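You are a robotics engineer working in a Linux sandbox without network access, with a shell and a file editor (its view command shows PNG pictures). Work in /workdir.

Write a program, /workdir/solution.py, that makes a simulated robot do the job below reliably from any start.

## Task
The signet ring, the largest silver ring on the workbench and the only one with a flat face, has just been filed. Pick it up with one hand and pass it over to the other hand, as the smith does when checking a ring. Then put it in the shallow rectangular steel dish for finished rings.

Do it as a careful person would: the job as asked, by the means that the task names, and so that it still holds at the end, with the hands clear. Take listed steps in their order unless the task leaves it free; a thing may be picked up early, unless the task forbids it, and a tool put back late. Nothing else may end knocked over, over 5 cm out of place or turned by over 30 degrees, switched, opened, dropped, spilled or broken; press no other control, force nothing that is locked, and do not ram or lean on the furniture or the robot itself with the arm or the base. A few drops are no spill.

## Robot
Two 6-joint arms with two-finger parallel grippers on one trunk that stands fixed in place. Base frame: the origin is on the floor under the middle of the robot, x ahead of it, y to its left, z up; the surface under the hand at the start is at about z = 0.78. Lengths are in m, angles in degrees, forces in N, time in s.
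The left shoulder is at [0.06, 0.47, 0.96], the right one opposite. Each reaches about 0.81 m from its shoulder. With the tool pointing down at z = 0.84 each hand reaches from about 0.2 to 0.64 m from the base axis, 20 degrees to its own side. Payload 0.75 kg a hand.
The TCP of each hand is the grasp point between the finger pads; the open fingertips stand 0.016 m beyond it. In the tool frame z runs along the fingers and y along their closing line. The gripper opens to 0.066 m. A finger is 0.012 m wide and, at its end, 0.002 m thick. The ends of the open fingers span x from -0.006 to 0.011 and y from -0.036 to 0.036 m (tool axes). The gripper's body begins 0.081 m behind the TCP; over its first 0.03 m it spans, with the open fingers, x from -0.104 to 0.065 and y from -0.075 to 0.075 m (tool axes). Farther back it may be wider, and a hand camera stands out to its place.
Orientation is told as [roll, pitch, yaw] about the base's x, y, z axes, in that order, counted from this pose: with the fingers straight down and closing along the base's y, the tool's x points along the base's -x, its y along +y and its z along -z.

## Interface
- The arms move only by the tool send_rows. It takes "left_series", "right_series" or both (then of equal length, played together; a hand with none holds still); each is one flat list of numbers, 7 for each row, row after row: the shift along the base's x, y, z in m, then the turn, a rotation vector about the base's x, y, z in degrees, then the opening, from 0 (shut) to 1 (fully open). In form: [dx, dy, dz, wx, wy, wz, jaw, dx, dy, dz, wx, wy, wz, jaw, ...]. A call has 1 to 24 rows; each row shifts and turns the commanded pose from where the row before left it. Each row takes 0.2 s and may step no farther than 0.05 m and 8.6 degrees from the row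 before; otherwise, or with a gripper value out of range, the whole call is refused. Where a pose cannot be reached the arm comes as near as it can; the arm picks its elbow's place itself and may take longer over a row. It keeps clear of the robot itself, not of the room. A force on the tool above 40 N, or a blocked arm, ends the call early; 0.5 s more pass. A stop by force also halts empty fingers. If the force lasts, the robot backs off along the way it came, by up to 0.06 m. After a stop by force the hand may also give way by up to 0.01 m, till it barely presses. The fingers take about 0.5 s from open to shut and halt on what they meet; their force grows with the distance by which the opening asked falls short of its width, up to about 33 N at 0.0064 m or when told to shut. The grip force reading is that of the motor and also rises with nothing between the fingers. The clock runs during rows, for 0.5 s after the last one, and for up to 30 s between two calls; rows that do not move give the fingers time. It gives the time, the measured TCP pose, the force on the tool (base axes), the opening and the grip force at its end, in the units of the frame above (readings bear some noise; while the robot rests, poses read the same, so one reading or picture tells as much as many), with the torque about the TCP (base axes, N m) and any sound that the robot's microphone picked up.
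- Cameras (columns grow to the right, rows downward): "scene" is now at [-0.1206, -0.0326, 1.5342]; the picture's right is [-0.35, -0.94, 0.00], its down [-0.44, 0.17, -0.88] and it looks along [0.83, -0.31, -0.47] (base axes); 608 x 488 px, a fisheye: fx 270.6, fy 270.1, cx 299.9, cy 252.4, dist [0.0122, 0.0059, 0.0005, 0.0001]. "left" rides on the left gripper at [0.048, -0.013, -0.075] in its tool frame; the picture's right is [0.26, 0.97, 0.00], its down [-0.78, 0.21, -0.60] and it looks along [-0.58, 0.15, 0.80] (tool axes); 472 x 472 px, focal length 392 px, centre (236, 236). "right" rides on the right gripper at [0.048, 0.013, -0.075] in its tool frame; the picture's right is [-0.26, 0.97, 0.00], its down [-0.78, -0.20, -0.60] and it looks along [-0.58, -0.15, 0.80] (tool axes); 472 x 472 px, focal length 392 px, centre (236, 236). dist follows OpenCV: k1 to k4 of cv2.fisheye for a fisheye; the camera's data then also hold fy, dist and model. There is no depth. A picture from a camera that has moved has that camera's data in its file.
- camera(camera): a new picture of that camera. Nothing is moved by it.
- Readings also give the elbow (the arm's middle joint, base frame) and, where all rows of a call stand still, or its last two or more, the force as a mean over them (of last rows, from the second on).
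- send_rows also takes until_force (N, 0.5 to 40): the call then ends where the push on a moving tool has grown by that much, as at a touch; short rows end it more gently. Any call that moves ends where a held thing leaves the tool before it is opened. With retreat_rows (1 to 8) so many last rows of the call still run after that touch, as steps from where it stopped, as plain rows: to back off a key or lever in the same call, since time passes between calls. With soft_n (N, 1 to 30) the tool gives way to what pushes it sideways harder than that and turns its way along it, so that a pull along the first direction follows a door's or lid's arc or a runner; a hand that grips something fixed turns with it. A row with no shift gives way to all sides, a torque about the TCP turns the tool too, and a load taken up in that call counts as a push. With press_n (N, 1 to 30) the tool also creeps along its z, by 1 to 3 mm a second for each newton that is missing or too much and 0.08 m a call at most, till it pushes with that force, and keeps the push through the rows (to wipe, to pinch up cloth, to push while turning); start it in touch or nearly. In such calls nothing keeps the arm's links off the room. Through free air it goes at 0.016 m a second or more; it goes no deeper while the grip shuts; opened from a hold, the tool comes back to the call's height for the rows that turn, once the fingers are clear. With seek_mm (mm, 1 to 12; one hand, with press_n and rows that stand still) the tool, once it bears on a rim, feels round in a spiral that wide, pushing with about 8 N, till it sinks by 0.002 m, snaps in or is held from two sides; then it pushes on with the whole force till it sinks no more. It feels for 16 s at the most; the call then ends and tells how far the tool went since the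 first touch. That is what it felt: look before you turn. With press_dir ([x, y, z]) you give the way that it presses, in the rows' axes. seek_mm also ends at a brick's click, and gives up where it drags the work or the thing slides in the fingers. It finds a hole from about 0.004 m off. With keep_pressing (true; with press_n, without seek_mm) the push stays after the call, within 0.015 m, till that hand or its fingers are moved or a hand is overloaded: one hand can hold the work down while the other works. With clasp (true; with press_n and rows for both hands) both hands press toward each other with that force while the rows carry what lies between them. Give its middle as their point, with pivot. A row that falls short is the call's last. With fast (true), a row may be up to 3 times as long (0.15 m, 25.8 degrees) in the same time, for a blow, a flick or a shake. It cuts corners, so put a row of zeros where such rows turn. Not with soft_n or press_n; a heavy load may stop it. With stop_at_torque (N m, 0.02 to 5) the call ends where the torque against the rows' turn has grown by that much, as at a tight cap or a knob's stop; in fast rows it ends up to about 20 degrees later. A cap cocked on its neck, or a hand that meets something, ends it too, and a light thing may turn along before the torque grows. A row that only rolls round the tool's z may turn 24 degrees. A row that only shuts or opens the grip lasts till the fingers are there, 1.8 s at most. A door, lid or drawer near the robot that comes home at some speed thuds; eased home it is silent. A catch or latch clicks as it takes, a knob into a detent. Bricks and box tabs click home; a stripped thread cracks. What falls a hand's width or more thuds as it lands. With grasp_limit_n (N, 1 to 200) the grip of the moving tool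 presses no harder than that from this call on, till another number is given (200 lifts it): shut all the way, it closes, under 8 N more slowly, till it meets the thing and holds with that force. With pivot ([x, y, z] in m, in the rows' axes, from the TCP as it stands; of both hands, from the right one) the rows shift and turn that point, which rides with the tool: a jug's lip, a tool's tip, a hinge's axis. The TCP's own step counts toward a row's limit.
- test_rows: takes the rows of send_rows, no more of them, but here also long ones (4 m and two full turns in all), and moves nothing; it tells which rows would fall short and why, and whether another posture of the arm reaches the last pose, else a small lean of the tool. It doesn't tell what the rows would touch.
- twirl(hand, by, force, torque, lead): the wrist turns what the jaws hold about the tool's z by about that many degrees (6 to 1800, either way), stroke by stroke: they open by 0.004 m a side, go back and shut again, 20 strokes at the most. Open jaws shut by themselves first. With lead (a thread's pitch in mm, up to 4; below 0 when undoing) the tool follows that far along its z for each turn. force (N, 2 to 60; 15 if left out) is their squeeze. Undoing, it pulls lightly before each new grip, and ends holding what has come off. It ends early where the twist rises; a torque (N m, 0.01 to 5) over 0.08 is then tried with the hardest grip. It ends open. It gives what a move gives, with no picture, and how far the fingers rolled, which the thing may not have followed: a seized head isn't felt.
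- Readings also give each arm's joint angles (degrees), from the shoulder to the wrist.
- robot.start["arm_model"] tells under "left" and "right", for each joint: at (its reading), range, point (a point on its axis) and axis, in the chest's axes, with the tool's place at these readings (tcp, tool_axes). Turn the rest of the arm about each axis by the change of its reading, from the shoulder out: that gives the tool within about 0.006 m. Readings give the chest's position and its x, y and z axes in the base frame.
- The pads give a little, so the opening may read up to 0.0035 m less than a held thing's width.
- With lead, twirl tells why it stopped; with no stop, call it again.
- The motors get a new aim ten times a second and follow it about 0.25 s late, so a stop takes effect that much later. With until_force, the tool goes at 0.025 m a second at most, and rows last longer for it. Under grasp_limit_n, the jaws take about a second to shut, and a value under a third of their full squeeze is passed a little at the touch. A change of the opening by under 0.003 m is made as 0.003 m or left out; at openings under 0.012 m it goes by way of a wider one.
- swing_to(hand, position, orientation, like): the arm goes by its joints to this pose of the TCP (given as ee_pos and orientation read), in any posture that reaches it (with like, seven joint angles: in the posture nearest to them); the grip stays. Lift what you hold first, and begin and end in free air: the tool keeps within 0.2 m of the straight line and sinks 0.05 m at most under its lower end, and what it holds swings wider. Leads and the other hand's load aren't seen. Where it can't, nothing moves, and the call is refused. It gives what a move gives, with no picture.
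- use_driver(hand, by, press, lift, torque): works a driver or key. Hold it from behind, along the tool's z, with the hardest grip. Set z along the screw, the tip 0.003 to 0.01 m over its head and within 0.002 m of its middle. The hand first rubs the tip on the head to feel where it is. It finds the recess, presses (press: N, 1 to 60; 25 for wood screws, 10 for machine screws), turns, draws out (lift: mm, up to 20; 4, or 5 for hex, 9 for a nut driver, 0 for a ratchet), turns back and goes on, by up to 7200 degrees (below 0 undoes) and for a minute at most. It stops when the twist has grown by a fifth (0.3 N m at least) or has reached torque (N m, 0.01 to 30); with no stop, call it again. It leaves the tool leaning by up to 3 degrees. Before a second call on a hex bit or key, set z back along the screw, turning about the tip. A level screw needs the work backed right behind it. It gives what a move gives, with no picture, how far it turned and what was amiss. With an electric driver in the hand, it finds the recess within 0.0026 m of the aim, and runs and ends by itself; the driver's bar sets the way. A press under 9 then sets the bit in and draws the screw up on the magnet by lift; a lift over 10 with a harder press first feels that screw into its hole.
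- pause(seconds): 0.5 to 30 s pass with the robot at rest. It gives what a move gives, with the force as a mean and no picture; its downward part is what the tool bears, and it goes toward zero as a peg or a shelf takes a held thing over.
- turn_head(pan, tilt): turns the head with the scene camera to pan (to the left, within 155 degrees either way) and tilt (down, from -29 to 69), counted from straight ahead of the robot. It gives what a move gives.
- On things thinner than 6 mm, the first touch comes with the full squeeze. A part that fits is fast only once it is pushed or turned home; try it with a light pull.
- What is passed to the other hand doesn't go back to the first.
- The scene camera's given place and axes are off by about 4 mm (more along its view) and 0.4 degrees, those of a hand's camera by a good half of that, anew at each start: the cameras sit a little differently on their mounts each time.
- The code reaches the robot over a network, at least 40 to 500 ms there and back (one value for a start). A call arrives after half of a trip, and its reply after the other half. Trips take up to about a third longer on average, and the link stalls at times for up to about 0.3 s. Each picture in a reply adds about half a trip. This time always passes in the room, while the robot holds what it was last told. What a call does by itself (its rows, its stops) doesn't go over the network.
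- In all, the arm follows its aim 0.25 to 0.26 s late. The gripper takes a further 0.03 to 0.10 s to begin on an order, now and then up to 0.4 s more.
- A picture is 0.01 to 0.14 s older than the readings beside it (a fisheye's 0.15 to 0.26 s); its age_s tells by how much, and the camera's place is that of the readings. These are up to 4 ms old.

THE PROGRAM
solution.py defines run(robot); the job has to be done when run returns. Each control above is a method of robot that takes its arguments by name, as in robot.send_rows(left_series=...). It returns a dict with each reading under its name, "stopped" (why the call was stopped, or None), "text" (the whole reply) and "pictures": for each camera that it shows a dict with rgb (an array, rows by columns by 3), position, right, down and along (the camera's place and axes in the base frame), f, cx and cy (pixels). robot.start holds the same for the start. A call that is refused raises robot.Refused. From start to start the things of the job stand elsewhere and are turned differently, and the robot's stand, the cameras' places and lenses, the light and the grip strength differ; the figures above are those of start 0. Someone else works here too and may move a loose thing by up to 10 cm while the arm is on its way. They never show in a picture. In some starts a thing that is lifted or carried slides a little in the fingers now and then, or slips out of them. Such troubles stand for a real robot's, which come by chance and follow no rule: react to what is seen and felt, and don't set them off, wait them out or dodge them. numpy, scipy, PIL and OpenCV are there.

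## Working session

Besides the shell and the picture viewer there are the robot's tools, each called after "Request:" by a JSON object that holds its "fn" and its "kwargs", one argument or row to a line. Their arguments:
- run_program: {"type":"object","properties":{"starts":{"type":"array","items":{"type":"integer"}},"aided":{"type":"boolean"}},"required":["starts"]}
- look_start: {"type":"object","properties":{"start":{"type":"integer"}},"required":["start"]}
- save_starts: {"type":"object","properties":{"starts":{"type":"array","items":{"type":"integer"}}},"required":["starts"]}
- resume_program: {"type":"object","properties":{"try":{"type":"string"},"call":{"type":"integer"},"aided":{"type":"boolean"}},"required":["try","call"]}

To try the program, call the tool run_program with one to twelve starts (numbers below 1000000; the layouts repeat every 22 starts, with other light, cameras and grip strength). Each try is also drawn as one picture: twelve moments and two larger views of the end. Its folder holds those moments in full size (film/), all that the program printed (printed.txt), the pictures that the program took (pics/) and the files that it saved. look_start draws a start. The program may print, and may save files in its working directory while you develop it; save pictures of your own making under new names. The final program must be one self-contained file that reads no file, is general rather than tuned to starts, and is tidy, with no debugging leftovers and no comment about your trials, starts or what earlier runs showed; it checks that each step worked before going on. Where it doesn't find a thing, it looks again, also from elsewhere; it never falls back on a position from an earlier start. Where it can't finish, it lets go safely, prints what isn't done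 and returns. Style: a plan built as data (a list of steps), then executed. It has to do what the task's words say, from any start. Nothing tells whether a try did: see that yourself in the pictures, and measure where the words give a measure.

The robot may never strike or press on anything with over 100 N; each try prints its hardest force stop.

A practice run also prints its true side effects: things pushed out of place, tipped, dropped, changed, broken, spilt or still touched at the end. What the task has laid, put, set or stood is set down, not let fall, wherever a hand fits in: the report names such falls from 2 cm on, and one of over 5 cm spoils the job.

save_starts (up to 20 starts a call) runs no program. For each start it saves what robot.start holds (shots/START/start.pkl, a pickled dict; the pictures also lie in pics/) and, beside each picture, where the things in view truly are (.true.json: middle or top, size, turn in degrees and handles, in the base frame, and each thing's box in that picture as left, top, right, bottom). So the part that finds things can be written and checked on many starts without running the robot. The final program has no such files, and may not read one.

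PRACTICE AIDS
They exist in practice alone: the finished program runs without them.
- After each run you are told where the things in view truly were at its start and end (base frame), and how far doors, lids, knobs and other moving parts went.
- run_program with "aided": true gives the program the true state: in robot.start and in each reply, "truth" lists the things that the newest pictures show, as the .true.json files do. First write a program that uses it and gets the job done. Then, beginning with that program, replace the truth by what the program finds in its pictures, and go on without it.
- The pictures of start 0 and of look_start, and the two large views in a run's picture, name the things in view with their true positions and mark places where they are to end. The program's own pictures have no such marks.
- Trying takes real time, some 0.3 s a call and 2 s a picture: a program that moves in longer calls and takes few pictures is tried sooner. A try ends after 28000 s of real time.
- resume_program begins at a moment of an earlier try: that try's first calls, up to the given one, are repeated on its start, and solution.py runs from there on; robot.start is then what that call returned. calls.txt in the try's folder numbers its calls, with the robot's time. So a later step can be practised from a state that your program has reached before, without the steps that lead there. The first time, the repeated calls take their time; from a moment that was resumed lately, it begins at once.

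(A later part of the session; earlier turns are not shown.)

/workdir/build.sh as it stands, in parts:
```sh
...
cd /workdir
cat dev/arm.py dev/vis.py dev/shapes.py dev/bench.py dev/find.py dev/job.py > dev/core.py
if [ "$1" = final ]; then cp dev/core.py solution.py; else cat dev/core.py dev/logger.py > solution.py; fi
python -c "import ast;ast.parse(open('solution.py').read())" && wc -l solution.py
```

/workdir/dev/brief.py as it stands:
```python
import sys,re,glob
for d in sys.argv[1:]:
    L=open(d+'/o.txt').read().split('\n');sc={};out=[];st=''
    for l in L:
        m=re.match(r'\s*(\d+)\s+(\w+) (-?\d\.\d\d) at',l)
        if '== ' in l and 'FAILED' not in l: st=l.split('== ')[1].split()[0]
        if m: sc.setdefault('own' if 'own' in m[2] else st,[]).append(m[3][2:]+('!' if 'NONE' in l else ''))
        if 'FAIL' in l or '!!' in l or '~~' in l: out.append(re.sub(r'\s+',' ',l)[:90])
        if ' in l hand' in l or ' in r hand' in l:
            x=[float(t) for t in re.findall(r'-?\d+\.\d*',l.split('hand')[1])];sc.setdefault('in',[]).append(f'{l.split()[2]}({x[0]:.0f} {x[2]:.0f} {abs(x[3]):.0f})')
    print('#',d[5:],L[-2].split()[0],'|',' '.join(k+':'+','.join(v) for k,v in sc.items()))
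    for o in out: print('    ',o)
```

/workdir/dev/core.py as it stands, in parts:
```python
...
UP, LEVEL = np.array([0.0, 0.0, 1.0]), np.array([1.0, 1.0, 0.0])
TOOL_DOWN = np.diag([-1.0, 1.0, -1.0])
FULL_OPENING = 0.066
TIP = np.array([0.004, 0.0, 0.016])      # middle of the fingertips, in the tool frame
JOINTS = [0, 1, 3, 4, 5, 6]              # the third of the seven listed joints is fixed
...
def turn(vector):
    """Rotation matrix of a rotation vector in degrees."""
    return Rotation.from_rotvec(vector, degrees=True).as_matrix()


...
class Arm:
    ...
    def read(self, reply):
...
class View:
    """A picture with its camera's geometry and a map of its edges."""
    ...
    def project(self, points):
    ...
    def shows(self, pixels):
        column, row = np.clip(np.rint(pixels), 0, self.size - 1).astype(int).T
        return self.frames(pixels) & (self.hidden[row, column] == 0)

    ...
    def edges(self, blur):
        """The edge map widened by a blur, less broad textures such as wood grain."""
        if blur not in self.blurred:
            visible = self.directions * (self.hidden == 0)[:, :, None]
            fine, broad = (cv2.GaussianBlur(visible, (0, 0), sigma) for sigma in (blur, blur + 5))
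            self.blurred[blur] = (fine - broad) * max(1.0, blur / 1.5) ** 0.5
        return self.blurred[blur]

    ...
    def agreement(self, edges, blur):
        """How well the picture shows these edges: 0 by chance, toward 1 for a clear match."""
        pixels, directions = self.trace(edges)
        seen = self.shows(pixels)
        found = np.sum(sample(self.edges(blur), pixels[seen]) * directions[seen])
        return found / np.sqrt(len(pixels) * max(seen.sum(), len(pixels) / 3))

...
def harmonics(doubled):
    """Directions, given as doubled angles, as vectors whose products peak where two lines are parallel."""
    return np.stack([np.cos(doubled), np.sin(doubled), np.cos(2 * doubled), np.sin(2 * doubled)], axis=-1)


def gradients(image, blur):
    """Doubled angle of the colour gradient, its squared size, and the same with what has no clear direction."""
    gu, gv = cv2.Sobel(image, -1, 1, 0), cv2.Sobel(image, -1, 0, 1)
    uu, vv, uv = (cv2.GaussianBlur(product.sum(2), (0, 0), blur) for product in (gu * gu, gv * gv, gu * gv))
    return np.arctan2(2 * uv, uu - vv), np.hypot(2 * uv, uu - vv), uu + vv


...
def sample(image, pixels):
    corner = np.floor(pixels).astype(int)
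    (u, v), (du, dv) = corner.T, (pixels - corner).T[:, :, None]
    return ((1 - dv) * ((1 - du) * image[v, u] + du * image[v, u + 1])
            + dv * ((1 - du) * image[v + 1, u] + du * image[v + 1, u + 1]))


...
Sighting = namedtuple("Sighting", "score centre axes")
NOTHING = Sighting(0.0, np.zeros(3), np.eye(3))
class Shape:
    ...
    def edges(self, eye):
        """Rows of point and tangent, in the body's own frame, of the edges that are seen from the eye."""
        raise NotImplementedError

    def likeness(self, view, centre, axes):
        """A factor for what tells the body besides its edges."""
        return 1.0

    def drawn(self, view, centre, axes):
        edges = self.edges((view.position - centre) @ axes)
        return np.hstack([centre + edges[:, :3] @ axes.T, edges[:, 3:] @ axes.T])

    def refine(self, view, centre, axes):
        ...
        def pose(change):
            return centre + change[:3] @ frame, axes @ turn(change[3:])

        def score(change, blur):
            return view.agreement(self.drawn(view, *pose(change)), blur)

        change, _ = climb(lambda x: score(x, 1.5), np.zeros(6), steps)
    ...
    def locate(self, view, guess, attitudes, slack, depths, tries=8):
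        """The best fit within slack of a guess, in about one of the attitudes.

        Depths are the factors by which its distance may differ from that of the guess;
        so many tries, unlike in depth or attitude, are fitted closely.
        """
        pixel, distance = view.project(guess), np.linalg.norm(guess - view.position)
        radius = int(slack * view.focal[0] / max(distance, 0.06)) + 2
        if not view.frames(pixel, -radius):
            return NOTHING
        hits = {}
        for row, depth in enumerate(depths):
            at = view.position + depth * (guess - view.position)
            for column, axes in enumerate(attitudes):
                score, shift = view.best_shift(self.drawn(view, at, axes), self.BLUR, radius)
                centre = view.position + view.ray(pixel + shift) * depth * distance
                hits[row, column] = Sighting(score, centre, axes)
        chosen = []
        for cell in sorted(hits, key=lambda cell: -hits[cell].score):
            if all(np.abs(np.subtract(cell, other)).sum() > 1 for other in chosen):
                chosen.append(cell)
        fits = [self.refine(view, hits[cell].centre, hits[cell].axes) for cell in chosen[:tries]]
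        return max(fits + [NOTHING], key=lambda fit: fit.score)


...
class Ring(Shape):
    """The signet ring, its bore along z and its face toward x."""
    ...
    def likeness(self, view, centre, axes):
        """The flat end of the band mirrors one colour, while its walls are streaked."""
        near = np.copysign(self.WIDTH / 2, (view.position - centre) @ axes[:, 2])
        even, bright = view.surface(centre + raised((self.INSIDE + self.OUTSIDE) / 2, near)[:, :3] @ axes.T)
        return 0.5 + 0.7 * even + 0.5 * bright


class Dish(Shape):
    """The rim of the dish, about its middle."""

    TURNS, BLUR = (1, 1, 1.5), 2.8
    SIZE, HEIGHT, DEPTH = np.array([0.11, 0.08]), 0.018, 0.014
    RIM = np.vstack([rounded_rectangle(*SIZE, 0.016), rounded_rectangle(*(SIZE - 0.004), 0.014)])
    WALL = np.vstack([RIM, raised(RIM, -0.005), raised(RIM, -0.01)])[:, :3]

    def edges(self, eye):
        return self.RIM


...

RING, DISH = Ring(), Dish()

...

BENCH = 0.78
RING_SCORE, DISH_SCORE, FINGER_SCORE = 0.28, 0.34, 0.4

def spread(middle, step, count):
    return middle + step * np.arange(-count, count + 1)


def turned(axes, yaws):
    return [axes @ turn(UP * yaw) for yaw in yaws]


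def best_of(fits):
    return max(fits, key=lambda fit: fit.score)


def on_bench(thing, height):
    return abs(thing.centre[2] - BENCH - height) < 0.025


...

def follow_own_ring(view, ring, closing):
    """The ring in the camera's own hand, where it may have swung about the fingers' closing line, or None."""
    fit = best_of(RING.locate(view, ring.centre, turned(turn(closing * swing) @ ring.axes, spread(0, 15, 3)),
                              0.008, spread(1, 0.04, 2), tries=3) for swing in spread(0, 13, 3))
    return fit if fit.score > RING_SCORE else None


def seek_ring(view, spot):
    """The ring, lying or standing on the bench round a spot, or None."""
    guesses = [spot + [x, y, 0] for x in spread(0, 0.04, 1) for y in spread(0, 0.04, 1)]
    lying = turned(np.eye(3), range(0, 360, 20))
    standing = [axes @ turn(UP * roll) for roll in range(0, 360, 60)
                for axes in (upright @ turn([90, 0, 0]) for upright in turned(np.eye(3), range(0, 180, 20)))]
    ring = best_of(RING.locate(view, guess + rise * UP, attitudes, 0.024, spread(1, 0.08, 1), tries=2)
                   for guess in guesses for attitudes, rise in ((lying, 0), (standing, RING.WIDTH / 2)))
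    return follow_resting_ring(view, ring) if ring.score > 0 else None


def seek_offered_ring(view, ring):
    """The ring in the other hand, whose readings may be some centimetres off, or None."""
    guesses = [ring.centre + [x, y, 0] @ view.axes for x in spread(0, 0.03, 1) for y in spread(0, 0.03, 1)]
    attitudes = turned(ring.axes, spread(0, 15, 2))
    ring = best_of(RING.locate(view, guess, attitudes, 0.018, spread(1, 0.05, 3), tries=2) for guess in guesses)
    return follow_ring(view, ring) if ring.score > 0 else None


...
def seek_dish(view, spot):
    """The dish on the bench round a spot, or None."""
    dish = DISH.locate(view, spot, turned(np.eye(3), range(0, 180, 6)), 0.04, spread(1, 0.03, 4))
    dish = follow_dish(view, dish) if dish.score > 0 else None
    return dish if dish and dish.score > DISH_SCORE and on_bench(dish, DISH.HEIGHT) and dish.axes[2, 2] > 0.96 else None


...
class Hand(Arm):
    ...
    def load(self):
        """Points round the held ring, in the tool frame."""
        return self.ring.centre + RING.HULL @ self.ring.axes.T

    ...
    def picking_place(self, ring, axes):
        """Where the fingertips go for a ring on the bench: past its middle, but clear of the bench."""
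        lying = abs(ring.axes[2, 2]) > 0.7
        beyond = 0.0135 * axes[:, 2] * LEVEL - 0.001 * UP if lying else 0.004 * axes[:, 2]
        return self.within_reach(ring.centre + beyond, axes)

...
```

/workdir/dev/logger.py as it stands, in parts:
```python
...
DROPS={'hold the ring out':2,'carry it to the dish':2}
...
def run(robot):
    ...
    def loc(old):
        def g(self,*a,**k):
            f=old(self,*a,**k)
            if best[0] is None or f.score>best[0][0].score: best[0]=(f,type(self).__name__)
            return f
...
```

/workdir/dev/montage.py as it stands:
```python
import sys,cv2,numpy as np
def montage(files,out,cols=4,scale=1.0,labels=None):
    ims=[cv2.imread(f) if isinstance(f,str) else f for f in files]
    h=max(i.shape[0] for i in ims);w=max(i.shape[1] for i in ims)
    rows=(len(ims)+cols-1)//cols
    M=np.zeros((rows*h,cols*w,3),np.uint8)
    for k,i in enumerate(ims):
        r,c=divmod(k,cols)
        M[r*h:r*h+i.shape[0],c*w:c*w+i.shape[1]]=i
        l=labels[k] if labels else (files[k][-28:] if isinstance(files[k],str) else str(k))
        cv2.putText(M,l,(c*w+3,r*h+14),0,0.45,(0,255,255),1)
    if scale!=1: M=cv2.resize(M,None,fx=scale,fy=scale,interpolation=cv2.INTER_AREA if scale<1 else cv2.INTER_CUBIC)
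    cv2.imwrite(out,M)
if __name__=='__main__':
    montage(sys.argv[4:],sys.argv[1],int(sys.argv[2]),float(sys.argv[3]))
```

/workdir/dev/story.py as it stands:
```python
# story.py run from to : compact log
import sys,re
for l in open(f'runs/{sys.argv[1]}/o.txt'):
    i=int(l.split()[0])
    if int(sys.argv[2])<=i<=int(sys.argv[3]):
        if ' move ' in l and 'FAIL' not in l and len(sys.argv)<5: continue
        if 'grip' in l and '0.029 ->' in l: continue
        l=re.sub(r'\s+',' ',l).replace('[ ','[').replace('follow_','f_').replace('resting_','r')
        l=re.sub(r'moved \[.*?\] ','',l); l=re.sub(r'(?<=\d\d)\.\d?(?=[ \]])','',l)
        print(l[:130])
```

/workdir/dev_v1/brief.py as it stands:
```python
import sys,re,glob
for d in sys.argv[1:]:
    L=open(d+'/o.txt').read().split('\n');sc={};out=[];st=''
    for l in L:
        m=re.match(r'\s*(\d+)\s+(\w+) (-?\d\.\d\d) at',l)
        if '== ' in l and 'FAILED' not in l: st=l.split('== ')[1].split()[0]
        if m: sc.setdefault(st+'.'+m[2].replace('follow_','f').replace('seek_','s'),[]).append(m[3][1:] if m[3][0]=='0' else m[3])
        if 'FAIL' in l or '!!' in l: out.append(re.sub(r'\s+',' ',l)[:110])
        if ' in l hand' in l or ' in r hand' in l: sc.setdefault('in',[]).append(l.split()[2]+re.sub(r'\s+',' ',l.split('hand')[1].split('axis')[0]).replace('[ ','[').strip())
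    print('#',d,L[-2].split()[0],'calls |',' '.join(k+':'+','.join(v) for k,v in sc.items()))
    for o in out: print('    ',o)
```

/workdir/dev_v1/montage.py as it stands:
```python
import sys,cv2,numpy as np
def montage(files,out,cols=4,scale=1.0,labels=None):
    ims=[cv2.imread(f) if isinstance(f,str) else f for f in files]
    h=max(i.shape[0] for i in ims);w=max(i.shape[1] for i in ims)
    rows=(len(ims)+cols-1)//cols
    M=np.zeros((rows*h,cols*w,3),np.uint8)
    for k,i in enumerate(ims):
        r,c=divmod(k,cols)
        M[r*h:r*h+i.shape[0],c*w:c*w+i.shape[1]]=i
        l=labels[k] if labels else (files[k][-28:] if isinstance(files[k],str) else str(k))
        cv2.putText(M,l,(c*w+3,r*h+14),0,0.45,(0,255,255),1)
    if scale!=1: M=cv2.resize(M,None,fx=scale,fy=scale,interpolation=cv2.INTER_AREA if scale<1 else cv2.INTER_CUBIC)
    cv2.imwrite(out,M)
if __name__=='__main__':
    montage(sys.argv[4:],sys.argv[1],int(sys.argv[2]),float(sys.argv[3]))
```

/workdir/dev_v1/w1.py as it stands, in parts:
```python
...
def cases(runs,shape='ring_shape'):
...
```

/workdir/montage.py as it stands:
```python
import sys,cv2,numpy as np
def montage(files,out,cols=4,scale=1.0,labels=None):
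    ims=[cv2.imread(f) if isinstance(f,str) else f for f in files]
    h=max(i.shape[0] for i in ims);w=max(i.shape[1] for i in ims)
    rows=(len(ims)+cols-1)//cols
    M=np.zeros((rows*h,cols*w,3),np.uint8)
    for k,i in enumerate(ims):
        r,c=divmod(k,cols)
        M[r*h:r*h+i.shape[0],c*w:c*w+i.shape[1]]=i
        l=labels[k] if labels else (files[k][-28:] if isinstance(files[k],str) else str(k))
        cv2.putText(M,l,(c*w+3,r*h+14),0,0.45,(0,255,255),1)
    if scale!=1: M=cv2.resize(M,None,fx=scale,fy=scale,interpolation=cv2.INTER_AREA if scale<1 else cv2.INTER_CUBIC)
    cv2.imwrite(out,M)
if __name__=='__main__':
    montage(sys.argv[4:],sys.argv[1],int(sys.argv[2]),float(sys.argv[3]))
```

View /workdir/viz/a.png

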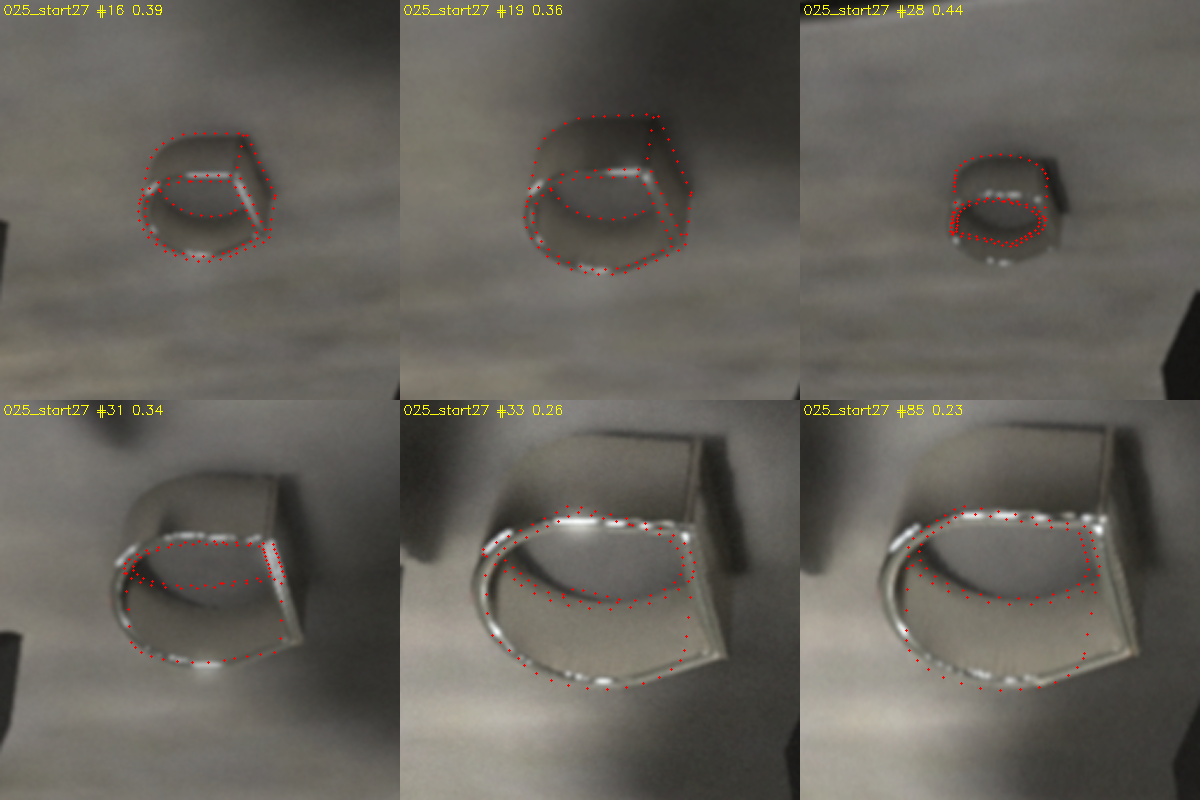

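```bash
cd /workdir && python dev/brief.py runs/025_start2[2346] | cut -c1-420 | grep -v "FAILED"; grep -h "seek_ring" runs/025_start2[2346]/o.txt | sed -E 's/moved \[[^]]*\] //; s/ +/ /g' | cut -c1-110 | head -90
```

```text
# 025_start22 165 | find:62 pick:46!,43,07!,44,40,56,69,84 in:l(5 -4 23),l(5 -5 24),l(5 -6 24),l(4 -5 24),l(4 -5 24),r(0 -5 24),r(1 -6 25),r(8 -4 24),r(7 -5 24),r(2 -4 24),r(2 -4 23),r(1 -3 24),r(1 -2 23) own:42,74,70,75,46,43,26!,36,31,31 take:59,59,50,51 carry:51,47,51 have:50,63,75,71,59,59,84,75 set:36,32 see:68,60
# 025_start23 243 | find:81 pick:45,09!,40,47,61,76,89,74,51,36,46,38,37,39,35,34,35 in:l(6 -5 33),l(6 -5 32),l(6 -5 32),l(-1 -2 8),l(-0 -0 0),l(-2 2 3),l(4 -1 23),l(4 -0 24),l(6 2 23),r(0 -6 26),r(3 -5 26),r(-1 -4 53),r(-1 -3 52),r(-2 -2 52),r(7 -4 25),r(5 -3 23),r(7 -2 21),r(8 -2 18) own:51,77,37,35,41,76,61,39,39,50,46,49 take:70,65,63,57,57 carry:75,75,74 have:47!,49,43,34,35,32,35,40,37,39,75,51,58,58,79 set:59,
# 025_start24 245 | find:58 pick:43,48,46,49,54,49,42,36,50,56 in:l(6 -6 31),l(4 -4 28),l(5 -4 28),l(6 -4 24),l(5 -3 24),l(4 -3 23),l(3 -3 23),r(1 -7 25),r(1 -5 25),r(7 -3 24),r(5 -2 23),r(5 -2 22) own:36,40,33,40,40,54,60,56 take:65,66,52,61,62,63,51 carry:53,51 have:69,73,86,93,23!,29,17!,40!,43,21!,24!,48!,32,31,25!,20!,45!,30,23!,21!,42,19!,24!,43!,34,20!
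     157 !! stopped in row 3 (right hand): the force on the tool passed its limit at 40 N (the 
     157 move r to [643.8 -65.5 900.5] err [ 30.9 21.5 -68.7] tilt 49 FAIL w 43.9
     165 !! stopped in row 4 (right hand): the force on the tool passed its limit at 40 N (the 
     165 move r to [ 538.8 -217.3 874.6] err [129.9 155.7 -49.3] tilt 25 FAIL w 43.9
     181 !! stopped in row 3 (right hand): the force on the tool passed its limit at 40 N (the 
     181 move r to [ 538.8 -217.3 874.6] err [138.9 161.1 -38.6] tilt 25 FAIL w 43.9
     198 !! stopped in row 3 (right hand): the force on the tool passed its limit at 40 N (the 
     198 move r to [684.7 -41.7 837.1] err [-0.2 -1.1 1.9] tilt 50 FAIL w 43.9
     199 !! stopped in row 4 (right hand): the force on the tool passed its limit at 40 N (the 
     199 move r to [ 538.8 -217.3 874.6] err [129.6 155.5 -52.5] tilt 25 FAIL w 43.9
     217 !! stopped in row 3 (right hand): the force on the tool passed its limit at 40 N (the 
     217 move r to [684.7 -41.7 837.1] err [ 1.5 -1.4 6.1] tilt 50 FAIL w 43.9
     218 !! stopped in row 4 (right hand): the force on the tool passed its limit at 40 N (the 
     218 move r to [ 538.8 -217.3 874.6] err [129.1 154.1 -54.9] tilt 25 FAIL w 43.9
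     233 !! stopped in row 9 (right hand): the force on the tool passed its limit at 40 N (the 
     233 move r to [684.7 -41.7 837.1] err [ 7.7 2.2 36.4] tilt 50 FAIL w 43.9
     234 !! stopped in row 3 (right hand): the force on the tool passed its limit at 40 N (the 
     234 move r to [ 538.8 -217.3 874.6] err [145.5 167.9 -15.5] tilt 25 FAIL w 43.9
# 025_start26 189 | find:73 pick:64,70,71,65,71,60,77,70,70,73,78,69,63,62,59,61!,24!,27!,31!,25!,22!,52!,34,34!,23!,21!,16!,25!,25!,44,48,31,26!,23!,16!,19!,52!,28!,47! in:l(8 -6 41),l(6 -8 40),l(5 -7 42),l(5 -4 44),l(6 -6 28),l(6 -7 28),l(7 -6 25) own:56,63,46,70
      30 !! stopped in row 8 (left hand): the held thing left the tool; the commanded pose is n
      30 move l to [687.5 133.3 841.5] err [-0. -3.3 -6.1] tilt 45 FAIL w 0.0
 16 seek_ring 0.46 at [478.3 4.3 749.2] axis [ 27.2 -30.6 40.1] true [0.434, 0.013, 0.786] tilt 1 NONE
 18 seek_ring 0.43 at [431.2 19.4 788.4] axis [ 5.6 0.8 57. ] true [0.434, 0.013, 0.786] tilt 1
 27 seek_ring 0.44 at [506.5 46. 787.8] axis [ 3.8 -0.2 57.2] true [0.51, 0.041, 0.786] tilt 1
102 seek_ring 0.50 at [536.5 -99.6 784.8] axis [-1.1 2.1 57.2] true [0.539, -0.1, 0.786] tilt 1
130 seek_ring 0.59 at [ 545.6 -114.4 786.9] axis [ 1.4 2. 57.2] true [0.55, -0.115, 0.786] tilt 179
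164 seek_ring 0.60 at [631.5 -61.6 786.8] axis [-4.4 1.8 57.1] true [0.63, -0.062, 0.79] tilt 179
 16 seek_ring 0.45 at [635.2 150.8 789.5] axis [-0.1 -2. 57.3] true [0.641, 0.146, 0.786] tilt 1
 26 seek_ring 0.40 at [628.9 100.1 788.9] axis [-1.3 -0.7 57.3] true [0.635, 0.094, 0.786] tilt 1
 60 seek_ring 0.74 at [579.4 106.3 791. ] axis [55.2 15.3 -2.2] true [0.581, 0.103, 0.791] tilt 90
 97 seek_ring 0.37 at [415. 88.1 791.2] axis [ 4.5 2.2 57.1] true [0.419, 0.082, 0.786] tilt 1
158 seek_ring 0.47 at [530.5 -76.8 754.1] axis [ 20.2 -43.9 30.8] true [0.487, -0.117, 0.792] tilt 90 NONE
161 seek_ring 0.49 at [710.5 157.2 795.4] axis [14.1 1.6 55.5] true [0.487, -0.117, 0.792] tilt 90
168 seek_ring 0.43 at [ 481. -117. 797.4] axis [32.6 47.1 0.2] true [0.487, -0.117, 0.792] tilt 90
210 seek_ring 0.75 at [ 513.4 -105. 790.3] axis [ 0.4 2.6 57.2] true [0.519, -0.104, 0.786] tilt 179
242 seek_ring 0.67 at [586.6 -61.2 797.4] axis [ 1.1 3.1 57.2] true [0.593, -0.059, 0.79] tilt 179
 16 seek_ring 0.43 at [480.7 -28. 794.4] axis [ 2.5 -3.3 57.2] true [0.487, -0.036, 0.786] tilt 1
 48 seek_ring 0.49 at [409.3 29.9 787.2] axis [ 3.7 0.8 57.2] true [0.412, 0.028, 0.786] tilt 1
124 seek_ring 0.69 at [ 522.9 -284.6 789.9] axis [ 0.2 0.8 57.3] true [0.524, -0.285, 0.786] tilt 179
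154 seek_ring 0.23 at [636.6 132.2 727.4] axis [-44.9 -3.8 35.4] true [0.599, -0.494, 0.792] tilt 90 NONE
156 seek_ring 0.29 at [803.2 30.3 775.6] axis [30.8 8.6 47.6] true [0.599, -0.494, 0.792] tilt 90
162 seek_ring 0.17 at [513.2 -33.9 820. ] axis [11.6 -9.6 55.3] true [0.599, -0.494, 0.792] tilt 90 NONE
164 seek_ring 0.40 at [885.9 19.2 760.8] axis [27.9 4.8 49.8] true [0.599, -0.494, 0.792] tilt 90 NONE
168 seek_ring 0.43 at [ 604.7 -178.1 768.1] axis [ 52.9 -15.3 15.9] true [0.599, -0.494, 0.792] tilt 90
178 seek_ring 0.24 at [663.9 151.2 707.5] axis [-42.7 -21.2 31.9] true [0.599, -0.494, 0.792] tilt 90 NONE
180 seek_ring 0.48 at [880.1 19.8 744.2] axis [12.3 -2.3 55.9] true [0.599, -0.494, 0.792] tilt 90 NONE
184 seek_ring 0.32 at [ 664.3 -269.2 782.6] axis [-21.3 49.1 20.6] true [0.599, -0.494, 0.792] tilt 90
196 seek_ring 0.20 at [558.5 -4.3 786.5] axis [ 6.3 13.5 55.3] true [0.599, -0.494, 0.792] tilt 90 NONE
202 seek_ring 0.45 at [ 610. -174.5 764.6] axis [ 53.1 -17.8 12.2] true [0.599, -0.494, 0.792] tilt 90 NONE
204 seek_ring 0.30 at [ 592. -176.8 785.8] axis [ 3.9 -57. 4.2] true [0.599, -0.494, 0.792] tilt 90
215 seek_ring 0.21 at [562.4 -0.9 783.2] axis [ 2.9 11.1 56.1] true [0.599, -0.494, 0.792] tilt 90 NONE
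222 seek_ring 0.42 at [ 602.7 -178.4 768.9] axis [ 52.6 -19.1 12.2] true [0.599, -0.494, 0.792] tilt 90
232 seek_ring 0.24 at [641.9 138.3 724.2] axis [11.3 55.6 -8. ] true [0.599, -0.494, 0.792] tilt 90 NONE
237 seek_ring 0.43 at [ 658.6 -149.1 720.6] axis [ 54. -17.4 8.1] true [0.599, -0.494, 0.792] tilt 90 NONE
239 seek_ring 0.34 at [ 586.2 -182.3 780.1] axis [56.8 -6.8 -3.6] true [0.599, -0.494, 0.792] tilt 90
 16 seek_ring 0.64 at [674.3 131. 794.2] axis [ 2.1 2.4 57.2] true [0.679, 0.128, 0.786] tilt 1
 39 seek_ring 0.60 at [676.6 122.9 795. ] axis [ 2.2 4.2 57.1] true [0.682, 0.121, 0.786] tilt 1
 73 seek_ring 0.69 at [469.4 -33.5 792.9] axis [ 2.8 2.9 57.2] true [0.473, -0.033, 0.786] tilt 1
102 seek_ring 0.61 at [839.9 132.3 763.7] axis [25.7 4.4 51. ] true [0.185, -0.013, 0.052] tilt 0 NONE
105 seek_ring 0.24 at [551.4 176.1 803.6] axis [47.9 30.8 6.2] true [0.185, -0.013, 0.052] tilt 0 NONE
109 seek_ring 0.27 at [ 542.7 -124.4 809.5] axis [ 23.9 -51.4 -8.5] true [0.185, -0.013, 0.052] tilt 0 NONE
113 seek_ring 0.31 at [823.8 -23.1 724.9] axis [ 41.7 -17.6 35.1] true [0.185, -0.013, 0.052] tilt 0 NONE
115 seek_ring 0.25 at [744.4 185.3 823.7] axis [ 3.8 -12. 55.9] true [0.185, -0.013, 0.052] tilt 0 NONE
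118 seek_ring 0.22 at [502.9 181.8 806.7] axis [ 40.9 -12.1 38.2] true [0.185, -0.013, 0.052] tilt 0 NONE
122 seek_ring 0.52 at [640.3 3.5 723.2] axis [57. -5.8 -0.2] true [0.185, -0.013, 0.052] tilt 0 NONE
128 seek_ring 0.34 at [777.3 149.5 787.3] axis [ 5.9 56.9 -3.2] true [0.185, -0.013, 0.052] tilt 0
134 seek_ring 0.34 at [820.8 143.1 765.8] axis [ 6.3 56.9 -0.8] true [0.185, -0.013, 0.052] tilt 0 NONE
137 seek_ring 0.23 at [545.2 166.9 808.4] axis [ 49. -26.3 14. ] true [0.185, -0.013, 0.052] tilt 0 NONE
139 seek_ring 0.21 at [506.7 198.3 769.5] axis [ 42.6 -31.5 21.8] true [0.185, -0.013, 0.052] tilt 0 NONE
143 seek_ring 0.16 at [ 533.9 -216. 792. ] axis [ 29.5 -48.7 6.4] true [0.185, -0.013, 0.052] tilt 0 NONE
145 seek_ring 0.25 at [ 542.8 -127. 809.1] axis [ 24.1 -51.4 -7.4] true [0.185, -0.013, 0.052] tilt 0 NONE
149 seek_ring 0.25 at [517.7 250.7 840.3] axis [ 38.6 -23. 35.5] true [0.185, -0.013, 0.052] tilt 0 NONE
153 seek_ring 0.44 at [610. -34.8 772.1] axis [57.2 -1.3 3.6] true [0.185, -0.013, 0.052] tilt 0
157 seek_ring 0.48 at [606. -70.7 803.1] axis [41.6 38.5 -8. ] true [0.185, -0.013, 0.052] tilt 0
164 seek_ring 0.31 at [816.1 149.3 778.7] axis [ 28. -49.1 9.2] true [0.185, -0.013, 0.052] tilt 0
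170 seek_ring 0.26 at [888. 42.3 670.6] axis [49.8 -9.6 26.7] true [0.185, -0.013, 0.052] tilt 0 NONE
172 seek_ring 0.23 at [541.8 180.4 810.8] axis [50. 27.2 7. ] true [0.185, -0.013, 0.052] tilt 0 NONE
175 seek_ring 0.16 at [ 535.9 -227. 791. ] axis [ 10.7 -55.8 -7.3] true [0.185, -0.013, 0.052] tilt 0 NONE
178 seek_ring 0.19 at [490.1 207.9 772.1] axis [ 9.2 -12. 55.3] true [0.185, -0.013, 0.052] tilt 0 NONE
181 seek_ring 0.52 at [735. 142.6 832.3] axis [ -4.3 -57. 4.3] true [0.185, -0.013, 0.052] tilt 0 NONE
185 seek_ring 0.28 at [ 510.4 -155.2 832.4] axis [ 25.7 -50.9 -5.4] true [0.185, -0.013, 0.052] tilt 0 NONE
188 seek_ring 0.47 at [630.4 -9.7 738.9] axis [57.2 -3.6 1. ] true [0.185, -0.013, 0.052] tilt 0 NONE
```

```bash
cd /workdir
cat > dev/cases.py <<'EOF'
# collect bench ring pictures with truth -> cases.pkl
import pickle,glob,numpy as np
C=[]
for d in sorted(glob.glob('runs/02*')+glob.glob('runs/03*')):
    try: log=pickle.load(open(d+'/log.pkl','rb'));fits=pickle.load(open(d+'/fits.pkl','rb'))
    except Exception: continue
    for f in fits:
        i,step,fn,shape=f[:4]
        if not (fn in('seek_ring','follow_resting_ring','seek_dish') or fn=='follow_ring' and step[:4] in('pick','have')): continue
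        if fn=='seek_dish' and step[:3]=='see': continue
        n,k,r=log[i]
        if 'truth' not in r: continue
        t=[t for t in r['truth'] if t['name']=='polished signet ring']
        C.append(dict(run=d[5:],i=i,step=step,fn=fn,pic=r['pictures'][k['camera']],pos=f[4],hid=f[5],fit=f[6],prior=f[7],ok=f[8],truth=t[0] if t else None))
pickle.dump(C,open('cases.pkl','wb')); print(len(C))
E=[]
for c in C:
    t=c['truth']
    if t and c['fn']!='seek_dish' and c['ok']:
        e=c['fit'][1]-t['centre']; b=np.degrees(np.arccos(abs(c['fit'][2][2,2]))); tt=min(t['tilt'],180-t['tilt'])
        if np.linalg.norm(e)<0.018 and abs(b-tt)<14: E.append((c['fn']=='seek_ring',*e*1e3,abs(b-tt),c['fit'][0],*((c['fit'][1]-(c['prior'][1] if c['fn']!='seek_ring' else c['prior']))*1e3)))
E=np.array(E);np.set_printoptions(precision=2,suppress=True,linewidth=200)
for s in (1,0): print('seek' if s else 'follow',(E[:,0]==s).sum(),'ex ey ez tilt score moved xyz\n',np.percentile(E[E[:,0]==s,1:],[0,3,50,97,100],axis=0))
EOF
python dev/cases.py
```

```text
277
seek 46 ex ey ez tilt score moved xyz
 [[ -9.83  -5.07  -6.04   0.05   0.37 -24.34 -28.05  -1.95]
 [ -7.46  -4.72  -3.08   0.15   0.38 -21.51  -9.84  -1.3 ]
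 [ -2.81   0.99   2.09   2.36   0.56  -2.09  -1.54   3.27]
 [  1.61   6.87   8.75   4.51   0.83  14.5    8.94  10.52]
 [  2.73   8.     9.21   6.18   0.93  19.32  11.03  11.87]]
follow 107 ex ey ez tilt score moved xyz
 [[ -8.44  -5.91 -10.19   0.14   0.32 -11.9  -10.62 -11.64]
 [ -7.17  -5.29  -2.44   0.2    0.35  -4.67  -3.14  -3.74]
 [ -1.83   2.38   1.52   1.75   0.56   0.18  -0.2   -0.28]
 [  1.79  11.29   6.24   4.4    0.85   3.79   5.94   3.9 ]
 [  6.02  12.74   6.78   6.12   1.02   8.85  10.81  17.57]]
```

```bash
cd /workdir && python - <<'EOF'
def sub(path,a,b):
    s=open(path).read(); assert s.count(a)==1,(path,a,s.count(a)); open(path,'w').write(s.replace(a,b))
sub('dev/vis.py','''    def drawn(self, view, centre, axes):
''','''    def prospect(self, centre, axes):
        """A factor for how likely the body is to be in this pose at all."""
        return 1.0

    def drawn(self, view, centre, axes):
''')
sub('dev/vis.py','''            return view.agreement(self.drawn(view, *pose(change)), blur)
''','''            place = pose(change)
            return view.agreement(self.drawn(view, *place), blur) * self.prospect(*place)
''')
sub('dev/vis.py','''Sighting(score, centre, axes)
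        chosen''','''Sighting(score * self.prospect(centre, axes), centre, axes)
        chosen''')
sub('dev/shapes.py','''class Dish(Shape):
''','''class RestingRing(Ring):
    """The ring where it lies or stands on the bench, within what the arm's readings may be off."""

    def prospect(self, centre, axes):
        slope = np.degrees(np.arccos(min(1.0, abs(axes[2, 2]))))
        clearance = centre[2] + (self.HULL @ axes[2]).min() - BENCH
        excess = [(min(slope, 90 - slope) - 5) / 7, (-0.005 - clearance) / 0.008, (clearance - 0.014) / 0.012]
        return 1 / (1 + np.sum(np.maximum(excess, 0) ** 2))


class Dish(Shape):
''')
sub('dev/shapes.py','RING, DISH = Ring(), Dish()','RING, RESTING_RING, DISH = Ring(), RestingRing(), Dish()')
sub('dev/find.py','BENCH = 0.78\n','')
sub('dev/arm.py','FULL_OPENING = 0.066\n','BENCH, FULL_OPENING = 0.78, 0.066\n')
s=open('dev/find.py').read()
a=s.index('def on_bench(');b=s.index('def follow_own_ring')
s=s[:a]+'''def upright(yaw):
    """Axes of a ring that stands on its band with its bore toward this bearing."""
    return turn(UP * yaw) @ turn([0, 90, 0])


def fit_ring(shape, view, centre, axes):
    return shape.locate(view, centre, turned(axes, range(0, 360, 15)), 0.012, spread(1, 0.04, 3))


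def follow_ring(view, ring):
    """The ring close to where it was, or None."""
    fit = fit_ring(RING, view, ring.centre, ring.axes)
    return fit if fit.score > RING_SCORE else None


def follow_resting_ring(view, ring):
    """The same on the bench, where from afar a lying ring looks like one that stands facing the camera."""
    x, y, _ = ring.centre - view.position if is_lying(ring) else ring.axes[:, 2]
    attitudes = np.eye(3), upright(np.degrees(np.arctan2(y, x)))
    fit = best_of(fit_ring(RESTING_RING, view, ring.centre, axes) for axes in attitudes)
    return fit if fit.score > RING_SCORE else None


'''+s[b:]
a=s.index('def seek_ring(');b=s.index('def seek_offered_ring')
s=s[:a]+'''def seek_ring(view, spot):
    """The ring, lying or standing on the bench round a spot, or None."""
    guesses = [spot + [x, y, 0] for x in (-0.018, 0.018) for y in (-0.018, 0.018)]
    lying = turned(np.eye(3), range(0, 360, 20))
    standing = [upright(yaw) @ turn(UP * roll) for roll in range(0, 360, 60) for yaw in range(0, 180, 15)]
    ring = best_of(RESTING_RING.locate(view, guess + rise * UP, attitudes, 0.02, spread(1, 0.06, 1), tries=3)
                   for guess in guesses for attitudes, rise in ((lying, 0), (standing, RING.WIDTH / 2)))
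    return follow_resting_ring(view, ring) if ring.score > 0 else None


'''+s[b:]
s=s.replace('''    return dish if dish and dish.score > DISH_SCORE and on_bench(dish, DISH.HEIGHT) and dish.axes[2, 2] > 0.96 else None
''','''    on_bench = dish and abs(dish.centre[2] - BENCH - DISH.HEIGHT) < 0.025 and is_lying(dish)
    return dish if on_bench and dish.score > DISH_SCORE else None
''').replace('''def upright(yaw):''','''def is_lying(thing):
    return abs(thing.axes[2, 2]) > 0.95


def upright(yaw):''')
open('dev/find.py','w').write(s)
sub('dev/job.py','''        lying = abs(ring.axes[2, 2]) > 0.7
        beyond = 0.0135 * axes[:, 2] * LEVEL - 0.001 * UP if lying else''','''        beyond = 0.0135 * axes[:, 2] * LEVEL - 0.001 * UP if is_lying(ring) else''')
sub('dev/logger.py','best[0]=(f,type(self).__name__)',"best[0]=(f,type(self).__name__.replace('Resting',''))")
EOF
./build.sh
cat > dev/t1.py <<'EOF'
# run seek/follow on cases.pkl -> res.pkl
import os; os.environ['OMP_NUM_THREADS']=os.environ['OPENBLAS_NUM_THREADS']='1'
exec(open('dev/core.py').read())
import pickle,sys,time,multiprocessing as mp
cv2.setNumThreads(1); RING_SCORE=-1
C=pickle.load(open('cases.pkl','rb'))
def view(c):
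    v=View(c['pic']);v.position=c['pos'];v.hidden=np.unpackbits(c['hid'])[:472*472].reshape(472,472);return v
def job(n):
    c=C[n];v=view(c);t=time.time()
    if c['fn'].startswith('seek'):
        spot=np.array(c['prior'])
        if c['fn']=='seek_dish': spot=np.r_[spot[:2]+np.random.default_rng(n).uniform(-.05,.06,2),BENCH+.0055]
        f=seek_ring(v,spot)
    else: f=follow_resting_ring(v,Sighting(*c['prior'])); spot=c['prior'][1]
    return n,tuple(f or NOTHING),spot,time.time()-t
if __name__=='__main__':
    with mp.Pool(2) as p: R=p.map(job,range(len(C)),4)
    pickle.dump(R,open('res.pkl','wb'))
EOF
cat > dev/t2.py <<'EOF'
import pickle,numpy as np
C=pickle.load(open('cases.pkl','rb'));R=pickle.load(open('res.pkl','rb'))
G={}
for n,f,spot,dt in R:
    c=C[n];t=c['truth'];near=t is not None and np.linalg.norm(np.array(t['centre'])-spot)<(0.045 if c['fn'][:4]=='seek' else 0.03)
    hit=t is not None and np.linalg.norm(f[1]-t['centre'])<0.016
    st=abs(f[2][2,2])<0.7; ts=t is not None and 45<t['tilt']<135
    kind=('hit' if st==ts else 'hit-wrongpose') if hit else 'MISS' if near else 'neg'
    G.setdefault((c['fn'][:4],kind,'stand' if st else 'lie'),[]).append((f[0],n,dt))
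for k in sorted(G):
    v=sorted(G[k],reverse=k[1]!='hit');print(k,len(v),'t %.1f'%np.mean([x[2] for x in v]),' '.join(f'{s:.2f}#{n}' for s,n,_ in v[:12]))
EOF
time python dev/t1.py && python dev/t2.py
```

```text
1104 solution.py
Still running in the background as job /tmp/bash_jobs.1000/bbfcc0ba5921 (pid 5473).
```

```bash
cat /tmp/bash_jobs.1000/bbfcc0ba5921/stdout /tmp/bash_jobs.1000/bbfcc0ba5921/stderr
```

```text
1104 solution.py
('foll', 'hit', 'lie') 104 t 2.4 0.30#269 0.31#275 0.32#266 0.32#263 0.33#268 0.33#276 0.34#144 0.34#145 0.34#262 0.35#271 0.35#146 0.36#259
('foll', 'hit', 'stand') 17 t 2.3 0.31#13 0.32#154 0.32#151 0.33#153 0.35#139 0.36#152 0.37#156 0.39#141 0.39#157 0.39#11 0.40#155 0.45#214
('foll', 'hit-wrongpose', 'stand') 1 t 2.0 0.32#265
('foll', 'neg', 'lie') 16 t 2.3 0.20#15 0.20#28 0.20#204 0.18#29 0.17#200 0.16#27 0.16#21 0.16#192 0.16#18 0.16#23 0.16#26 0.09#74
('foll', 'neg', 'stand') 6 t 2.2 0.23#193 0.16#188 0.15#197 0.13#40 0.06#207 0.02#3
('seek', 'hit', 'lie') 49 t 6.7 0.31#261 0.31#273 0.33#267 0.34#270 0.35#264 0.35#142 0.38#102 0.38#258 0.39#132 0.41#109 0.42#110 0.43#167
('seek', 'hit', 'stand') 5 t 6.5 0.43#150 0.48#10 0.50#148 0.55#213 0.74#137
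('seek', 'neg', 'lie') 30 t 6.4 0.41#52 0.37#254 0.37#71 0.33#17 0.31#22 0.31#25 0.31#14 0.31#20 0.29#80 0.28#122 0.26#149 0.25#203
('seek', 'neg', 'stand') 49 t 6.2 0.63#147 0.62#164 0.54#30 0.46#36 0.40#195 0.39#257 0.39#87 0.39#247 0.38#199 0.38#101 0.38#187 0.38#202

real	10m14.927s
user	20m8.635s
sys	0m3.633s
```

```bash
cd /workdir && cat > dev/t3.py <<'EOF'
exec(open('dev/core.py').read())
import pickle,sys
from montage import montage
C=pickle.load(open('cases.pkl','rb'));R={r[0]:r for r in pickle.load(open('res.pkl','rb'))}
ims=[];lab=[]
for n in map(int,sys.argv[1:]):
    c=C[n];v=View(c['pic']);v.position=c['pos'];sc,ce,A=R[n][1];crop=130;kk=300/crop
    u=v.project(ce);q=v.project(RING.drawn(v,ce,A)[::2,:3])-u+(crop-1)/2
    im=cv2.getRectSubPix(np.ascontiguousarray(c['pic']['rgb'][:,:,::-1]),(crop,crop),(float(u[0]),float(u[1])))
    im=cv2.resize(np.clip(im*(100/max(np.median(im),60)),0,255).astype(np.uint8),None,fx=kk,fy=kk,interpolation=cv2.INTER_CUBIC)
    for p in (q+0.5)*kk-0.5: cv2.circle(im,tuple(np.rint(p).astype(int)),1,(0,0,255),-1)
    ims.append(im);lab.append(f'#{n} {sc:.2f} {c["run"][4:]} {c["i"]}')
montage(ims,'viz/a.png',4,1,lab)
EOF
python dev/t3.py 147 164 30 36 195 257 52 254 71 261 265 269
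```

```text
(no output)
```

View /workdir/viz/a.png

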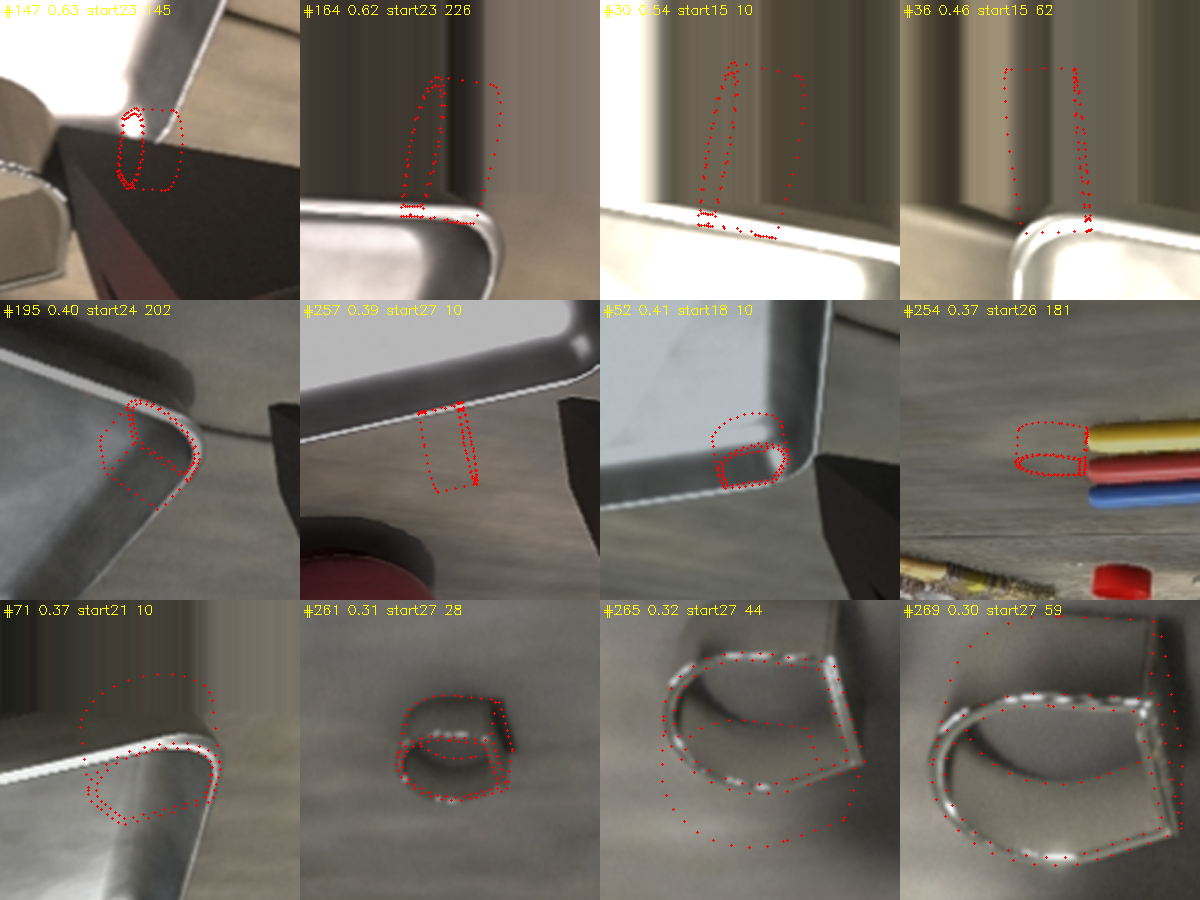

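```bash
cd /workdir && cat > dev/t4.py <<'EOF'
exec(open('dev/core.py').read())
import pickle,sys
C=pickle.load(open('cases.pkl','rb'));R=pickle.load(open('res.pkl','rb'))
np.set_printoptions(precision=2,suppress=True,linewidth=200)
F=[];Y=[];N=[]
for n,f,spot,dt in R:
    c=C[n];t=c['truth']
    if f[0]<=0: continue
    v=View(c['pic']);v.position=c['pos'];v.hidden=np.unpackbits(c['hid'])[:472*472].reshape(472,472)
    hit=t is not None and np.linalg.norm(f[1]-t['centre'])<0.016
    e=RING.drawn(v,f[1],f[2]);px=v.project(e[:,:3]);d=v.project(e[:,:3]+1e-4*e[:,3:])-px;w=np.linalg.norm(d,axis=1);w/=w.mean()
    H=harmonics(2*np.arctan2(-d[:,0],d[:,1]));Hc=H-np.average(H,axis=0,weights=w);seen=v.shows(px)
    S=np.zeros((len(px),4));S[seen]=sample(v.edges(0.7),px[seen])
    a=(S*H).sum(1);ac=(S*Hc).sum(1)
    # contrast-free direction match
    ang,size,total=gradients(cv2.GaussianBlur(v.colours,(0,0),0.8),1.0);grain=np.median(total)
    D=np.dstack([np.cos(ang),np.sin(ang)])*(size/(total+grain))[...,None];Dm=np.zeros((len(px),2));Dm[seen]=sample(D,px[seen]);dm=(Dm*Hc[:,:2]).sum(1)
    rel=px-px.mean(0);sec=((np.arctan2(rel[:,1],rel[:,0])+np.pi)/(2*np.pi)*8).astype(int)%8
    sm=lambda x:np.sort([np.average(x[sec==k],weights=w[sec==k]) if (sec==k).any() else 0 for k in range(8)])
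    K=np.exp(-cdist(px,px,'sqeuclidean')/(2*(0.12*np.ptp(px,axis=0).max())**2))*w;K/=K.sum(1,keepdims=True)
    dens=1/np.exp(-cdist(px,px,'sqeuclidean')/(2*2.5**2)).sum(1);dens/=dens.mean()
    lk=RING.likeness(v,f[1],f[2])
    F.append(dict(score=f[0],wsum=np.mean(ac*w)*lk,low4=sm(ac)[:4].mean(),med=np.median(sm(ac)),tanh=np.mean(w*np.tanh(ac/0.3)),tanh15=np.mean(w*np.tanh(ac/0.15)),dtanh=np.mean(dens*np.tanh(ac/0.2)),dm=np.mean(w*dm),ddm=np.mean(dens*dm),dmlow=sm(dm)[:4].mean(),
       ksq=np.mean(w*np.tanh(K@ac/0.2)),clear=np.mean(w*(S*Hc)[:,2:].sum(1)),tl=np.mean(w*np.tanh(ac/0.2))*lk,dtl=np.mean(dens*np.tanh(ac/0.2))*lk))
    Y.append(hit);N.append(n)
Y=np.array(Y);N=np.array(N)
for k in F[0]:
    x=np.array([f[k] for f in F]);p=np.sort(x[Y]);q=np.sort(x[~Y])[::-1]
    print(f'{k:7s} pos',p[[0,1,3,8,len(p)//2]],'neg',q[[0,1,3,8,len(q)//2]],'neg>minpos',(q>p[0]).sum(),N[Y][np.argsort(x[Y])[:3]],N[~Y][np.argsort(-x[~Y])[:3]])
EOF
python dev/t4.py
```

```text
score   pos [0.3  0.31 0.31 0.32 0.52] neg [0.63 0.62 0.46 0.39 0.22] neg>minpos 33 [269  13 275] [147 164  30]
wsum    pos [0.26 0.29 0.3  0.31 0.49] neg [0.38 0.37 0.36 0.31 0.18] neg>minpos 22 [105 139 269] [ 52 195  87]
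low4    pos [0.11 0.14 0.17 0.19 0.36] neg [0.19 0.19 0.19 0.15 0.03] neg>minpos 13 [265 105  67] [52 80 87]
med     pos [0.21 0.25 0.28 0.29 0.49] neg [0.42 0.41 0.37 0.3  0.1 ] neg>minpos 22 [105  70 265] [52 87 89]
tanh    pos [0.39 0.46 0.48 0.54 0.66] neg [0.56 0.55 0.51 0.46 0.29] neg>minpos 26 [265 273 275] [87 80 52]
tanh15  pos [0.41 0.49 0.52 0.58 0.72] neg [0.61 0.6  0.55 0.53 0.34] neg>minpos 36 [265 275 273] [80 87 99]
dtanh   pos [0.38 0.48 0.51 0.56 0.71] neg [0.57 0.56 0.5  0.47 0.32] neg>minpos 32 [265 275 124] [87 80 99]
dm      pos [0.32 0.4  0.45 0.46 0.65] neg [0.36 0.36 0.35 0.32 0.19] neg>minpos 8 [105 265 139] [ 89 106 247]
ddm     pos [0.31 0.37 0.45 0.5  0.67] neg [0.37 0.36 0.35 0.32 0.19] neg>minpos 9 [105 265 139] [197 106  89]
dmlow   pos [0.13 0.18 0.22 0.32 0.55] neg [0.21 0.16 0.12 0.08 0.  ] neg>minpos 3 [265 105 141] [254 158 108]
ksq     pos [0.78 0.78 0.83 0.86 0.95] neg [0.86 0.83 0.81 0.78 0.51] neg>minpos 8 [265 273 105] [ 87 199  99]
clear   pos [0.05 0.06 0.07 0.08 0.13] neg [0.13 0.12 0.11 0.1  0.04] neg>minpos 41 [139 273 265] [199 187 195]
tl      pos [0.39 0.41 0.44 0.47 0.71] neg [0.52 0.51 0.49 0.48 0.31] neg>minpos 31 [265 154 275] [233 241 249]
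dtl     pos [0.37 0.4  0.43 0.49 0.7 ] neg [0.52 0.49 0.47 0.44 0.3 ] neg>minpos 26 [265 139 275] [241 106 250]
```

```bash
cd /workdir && python dev/t3.py 105 139 141 154 89 106 247 158
```

```text
(no output)
```

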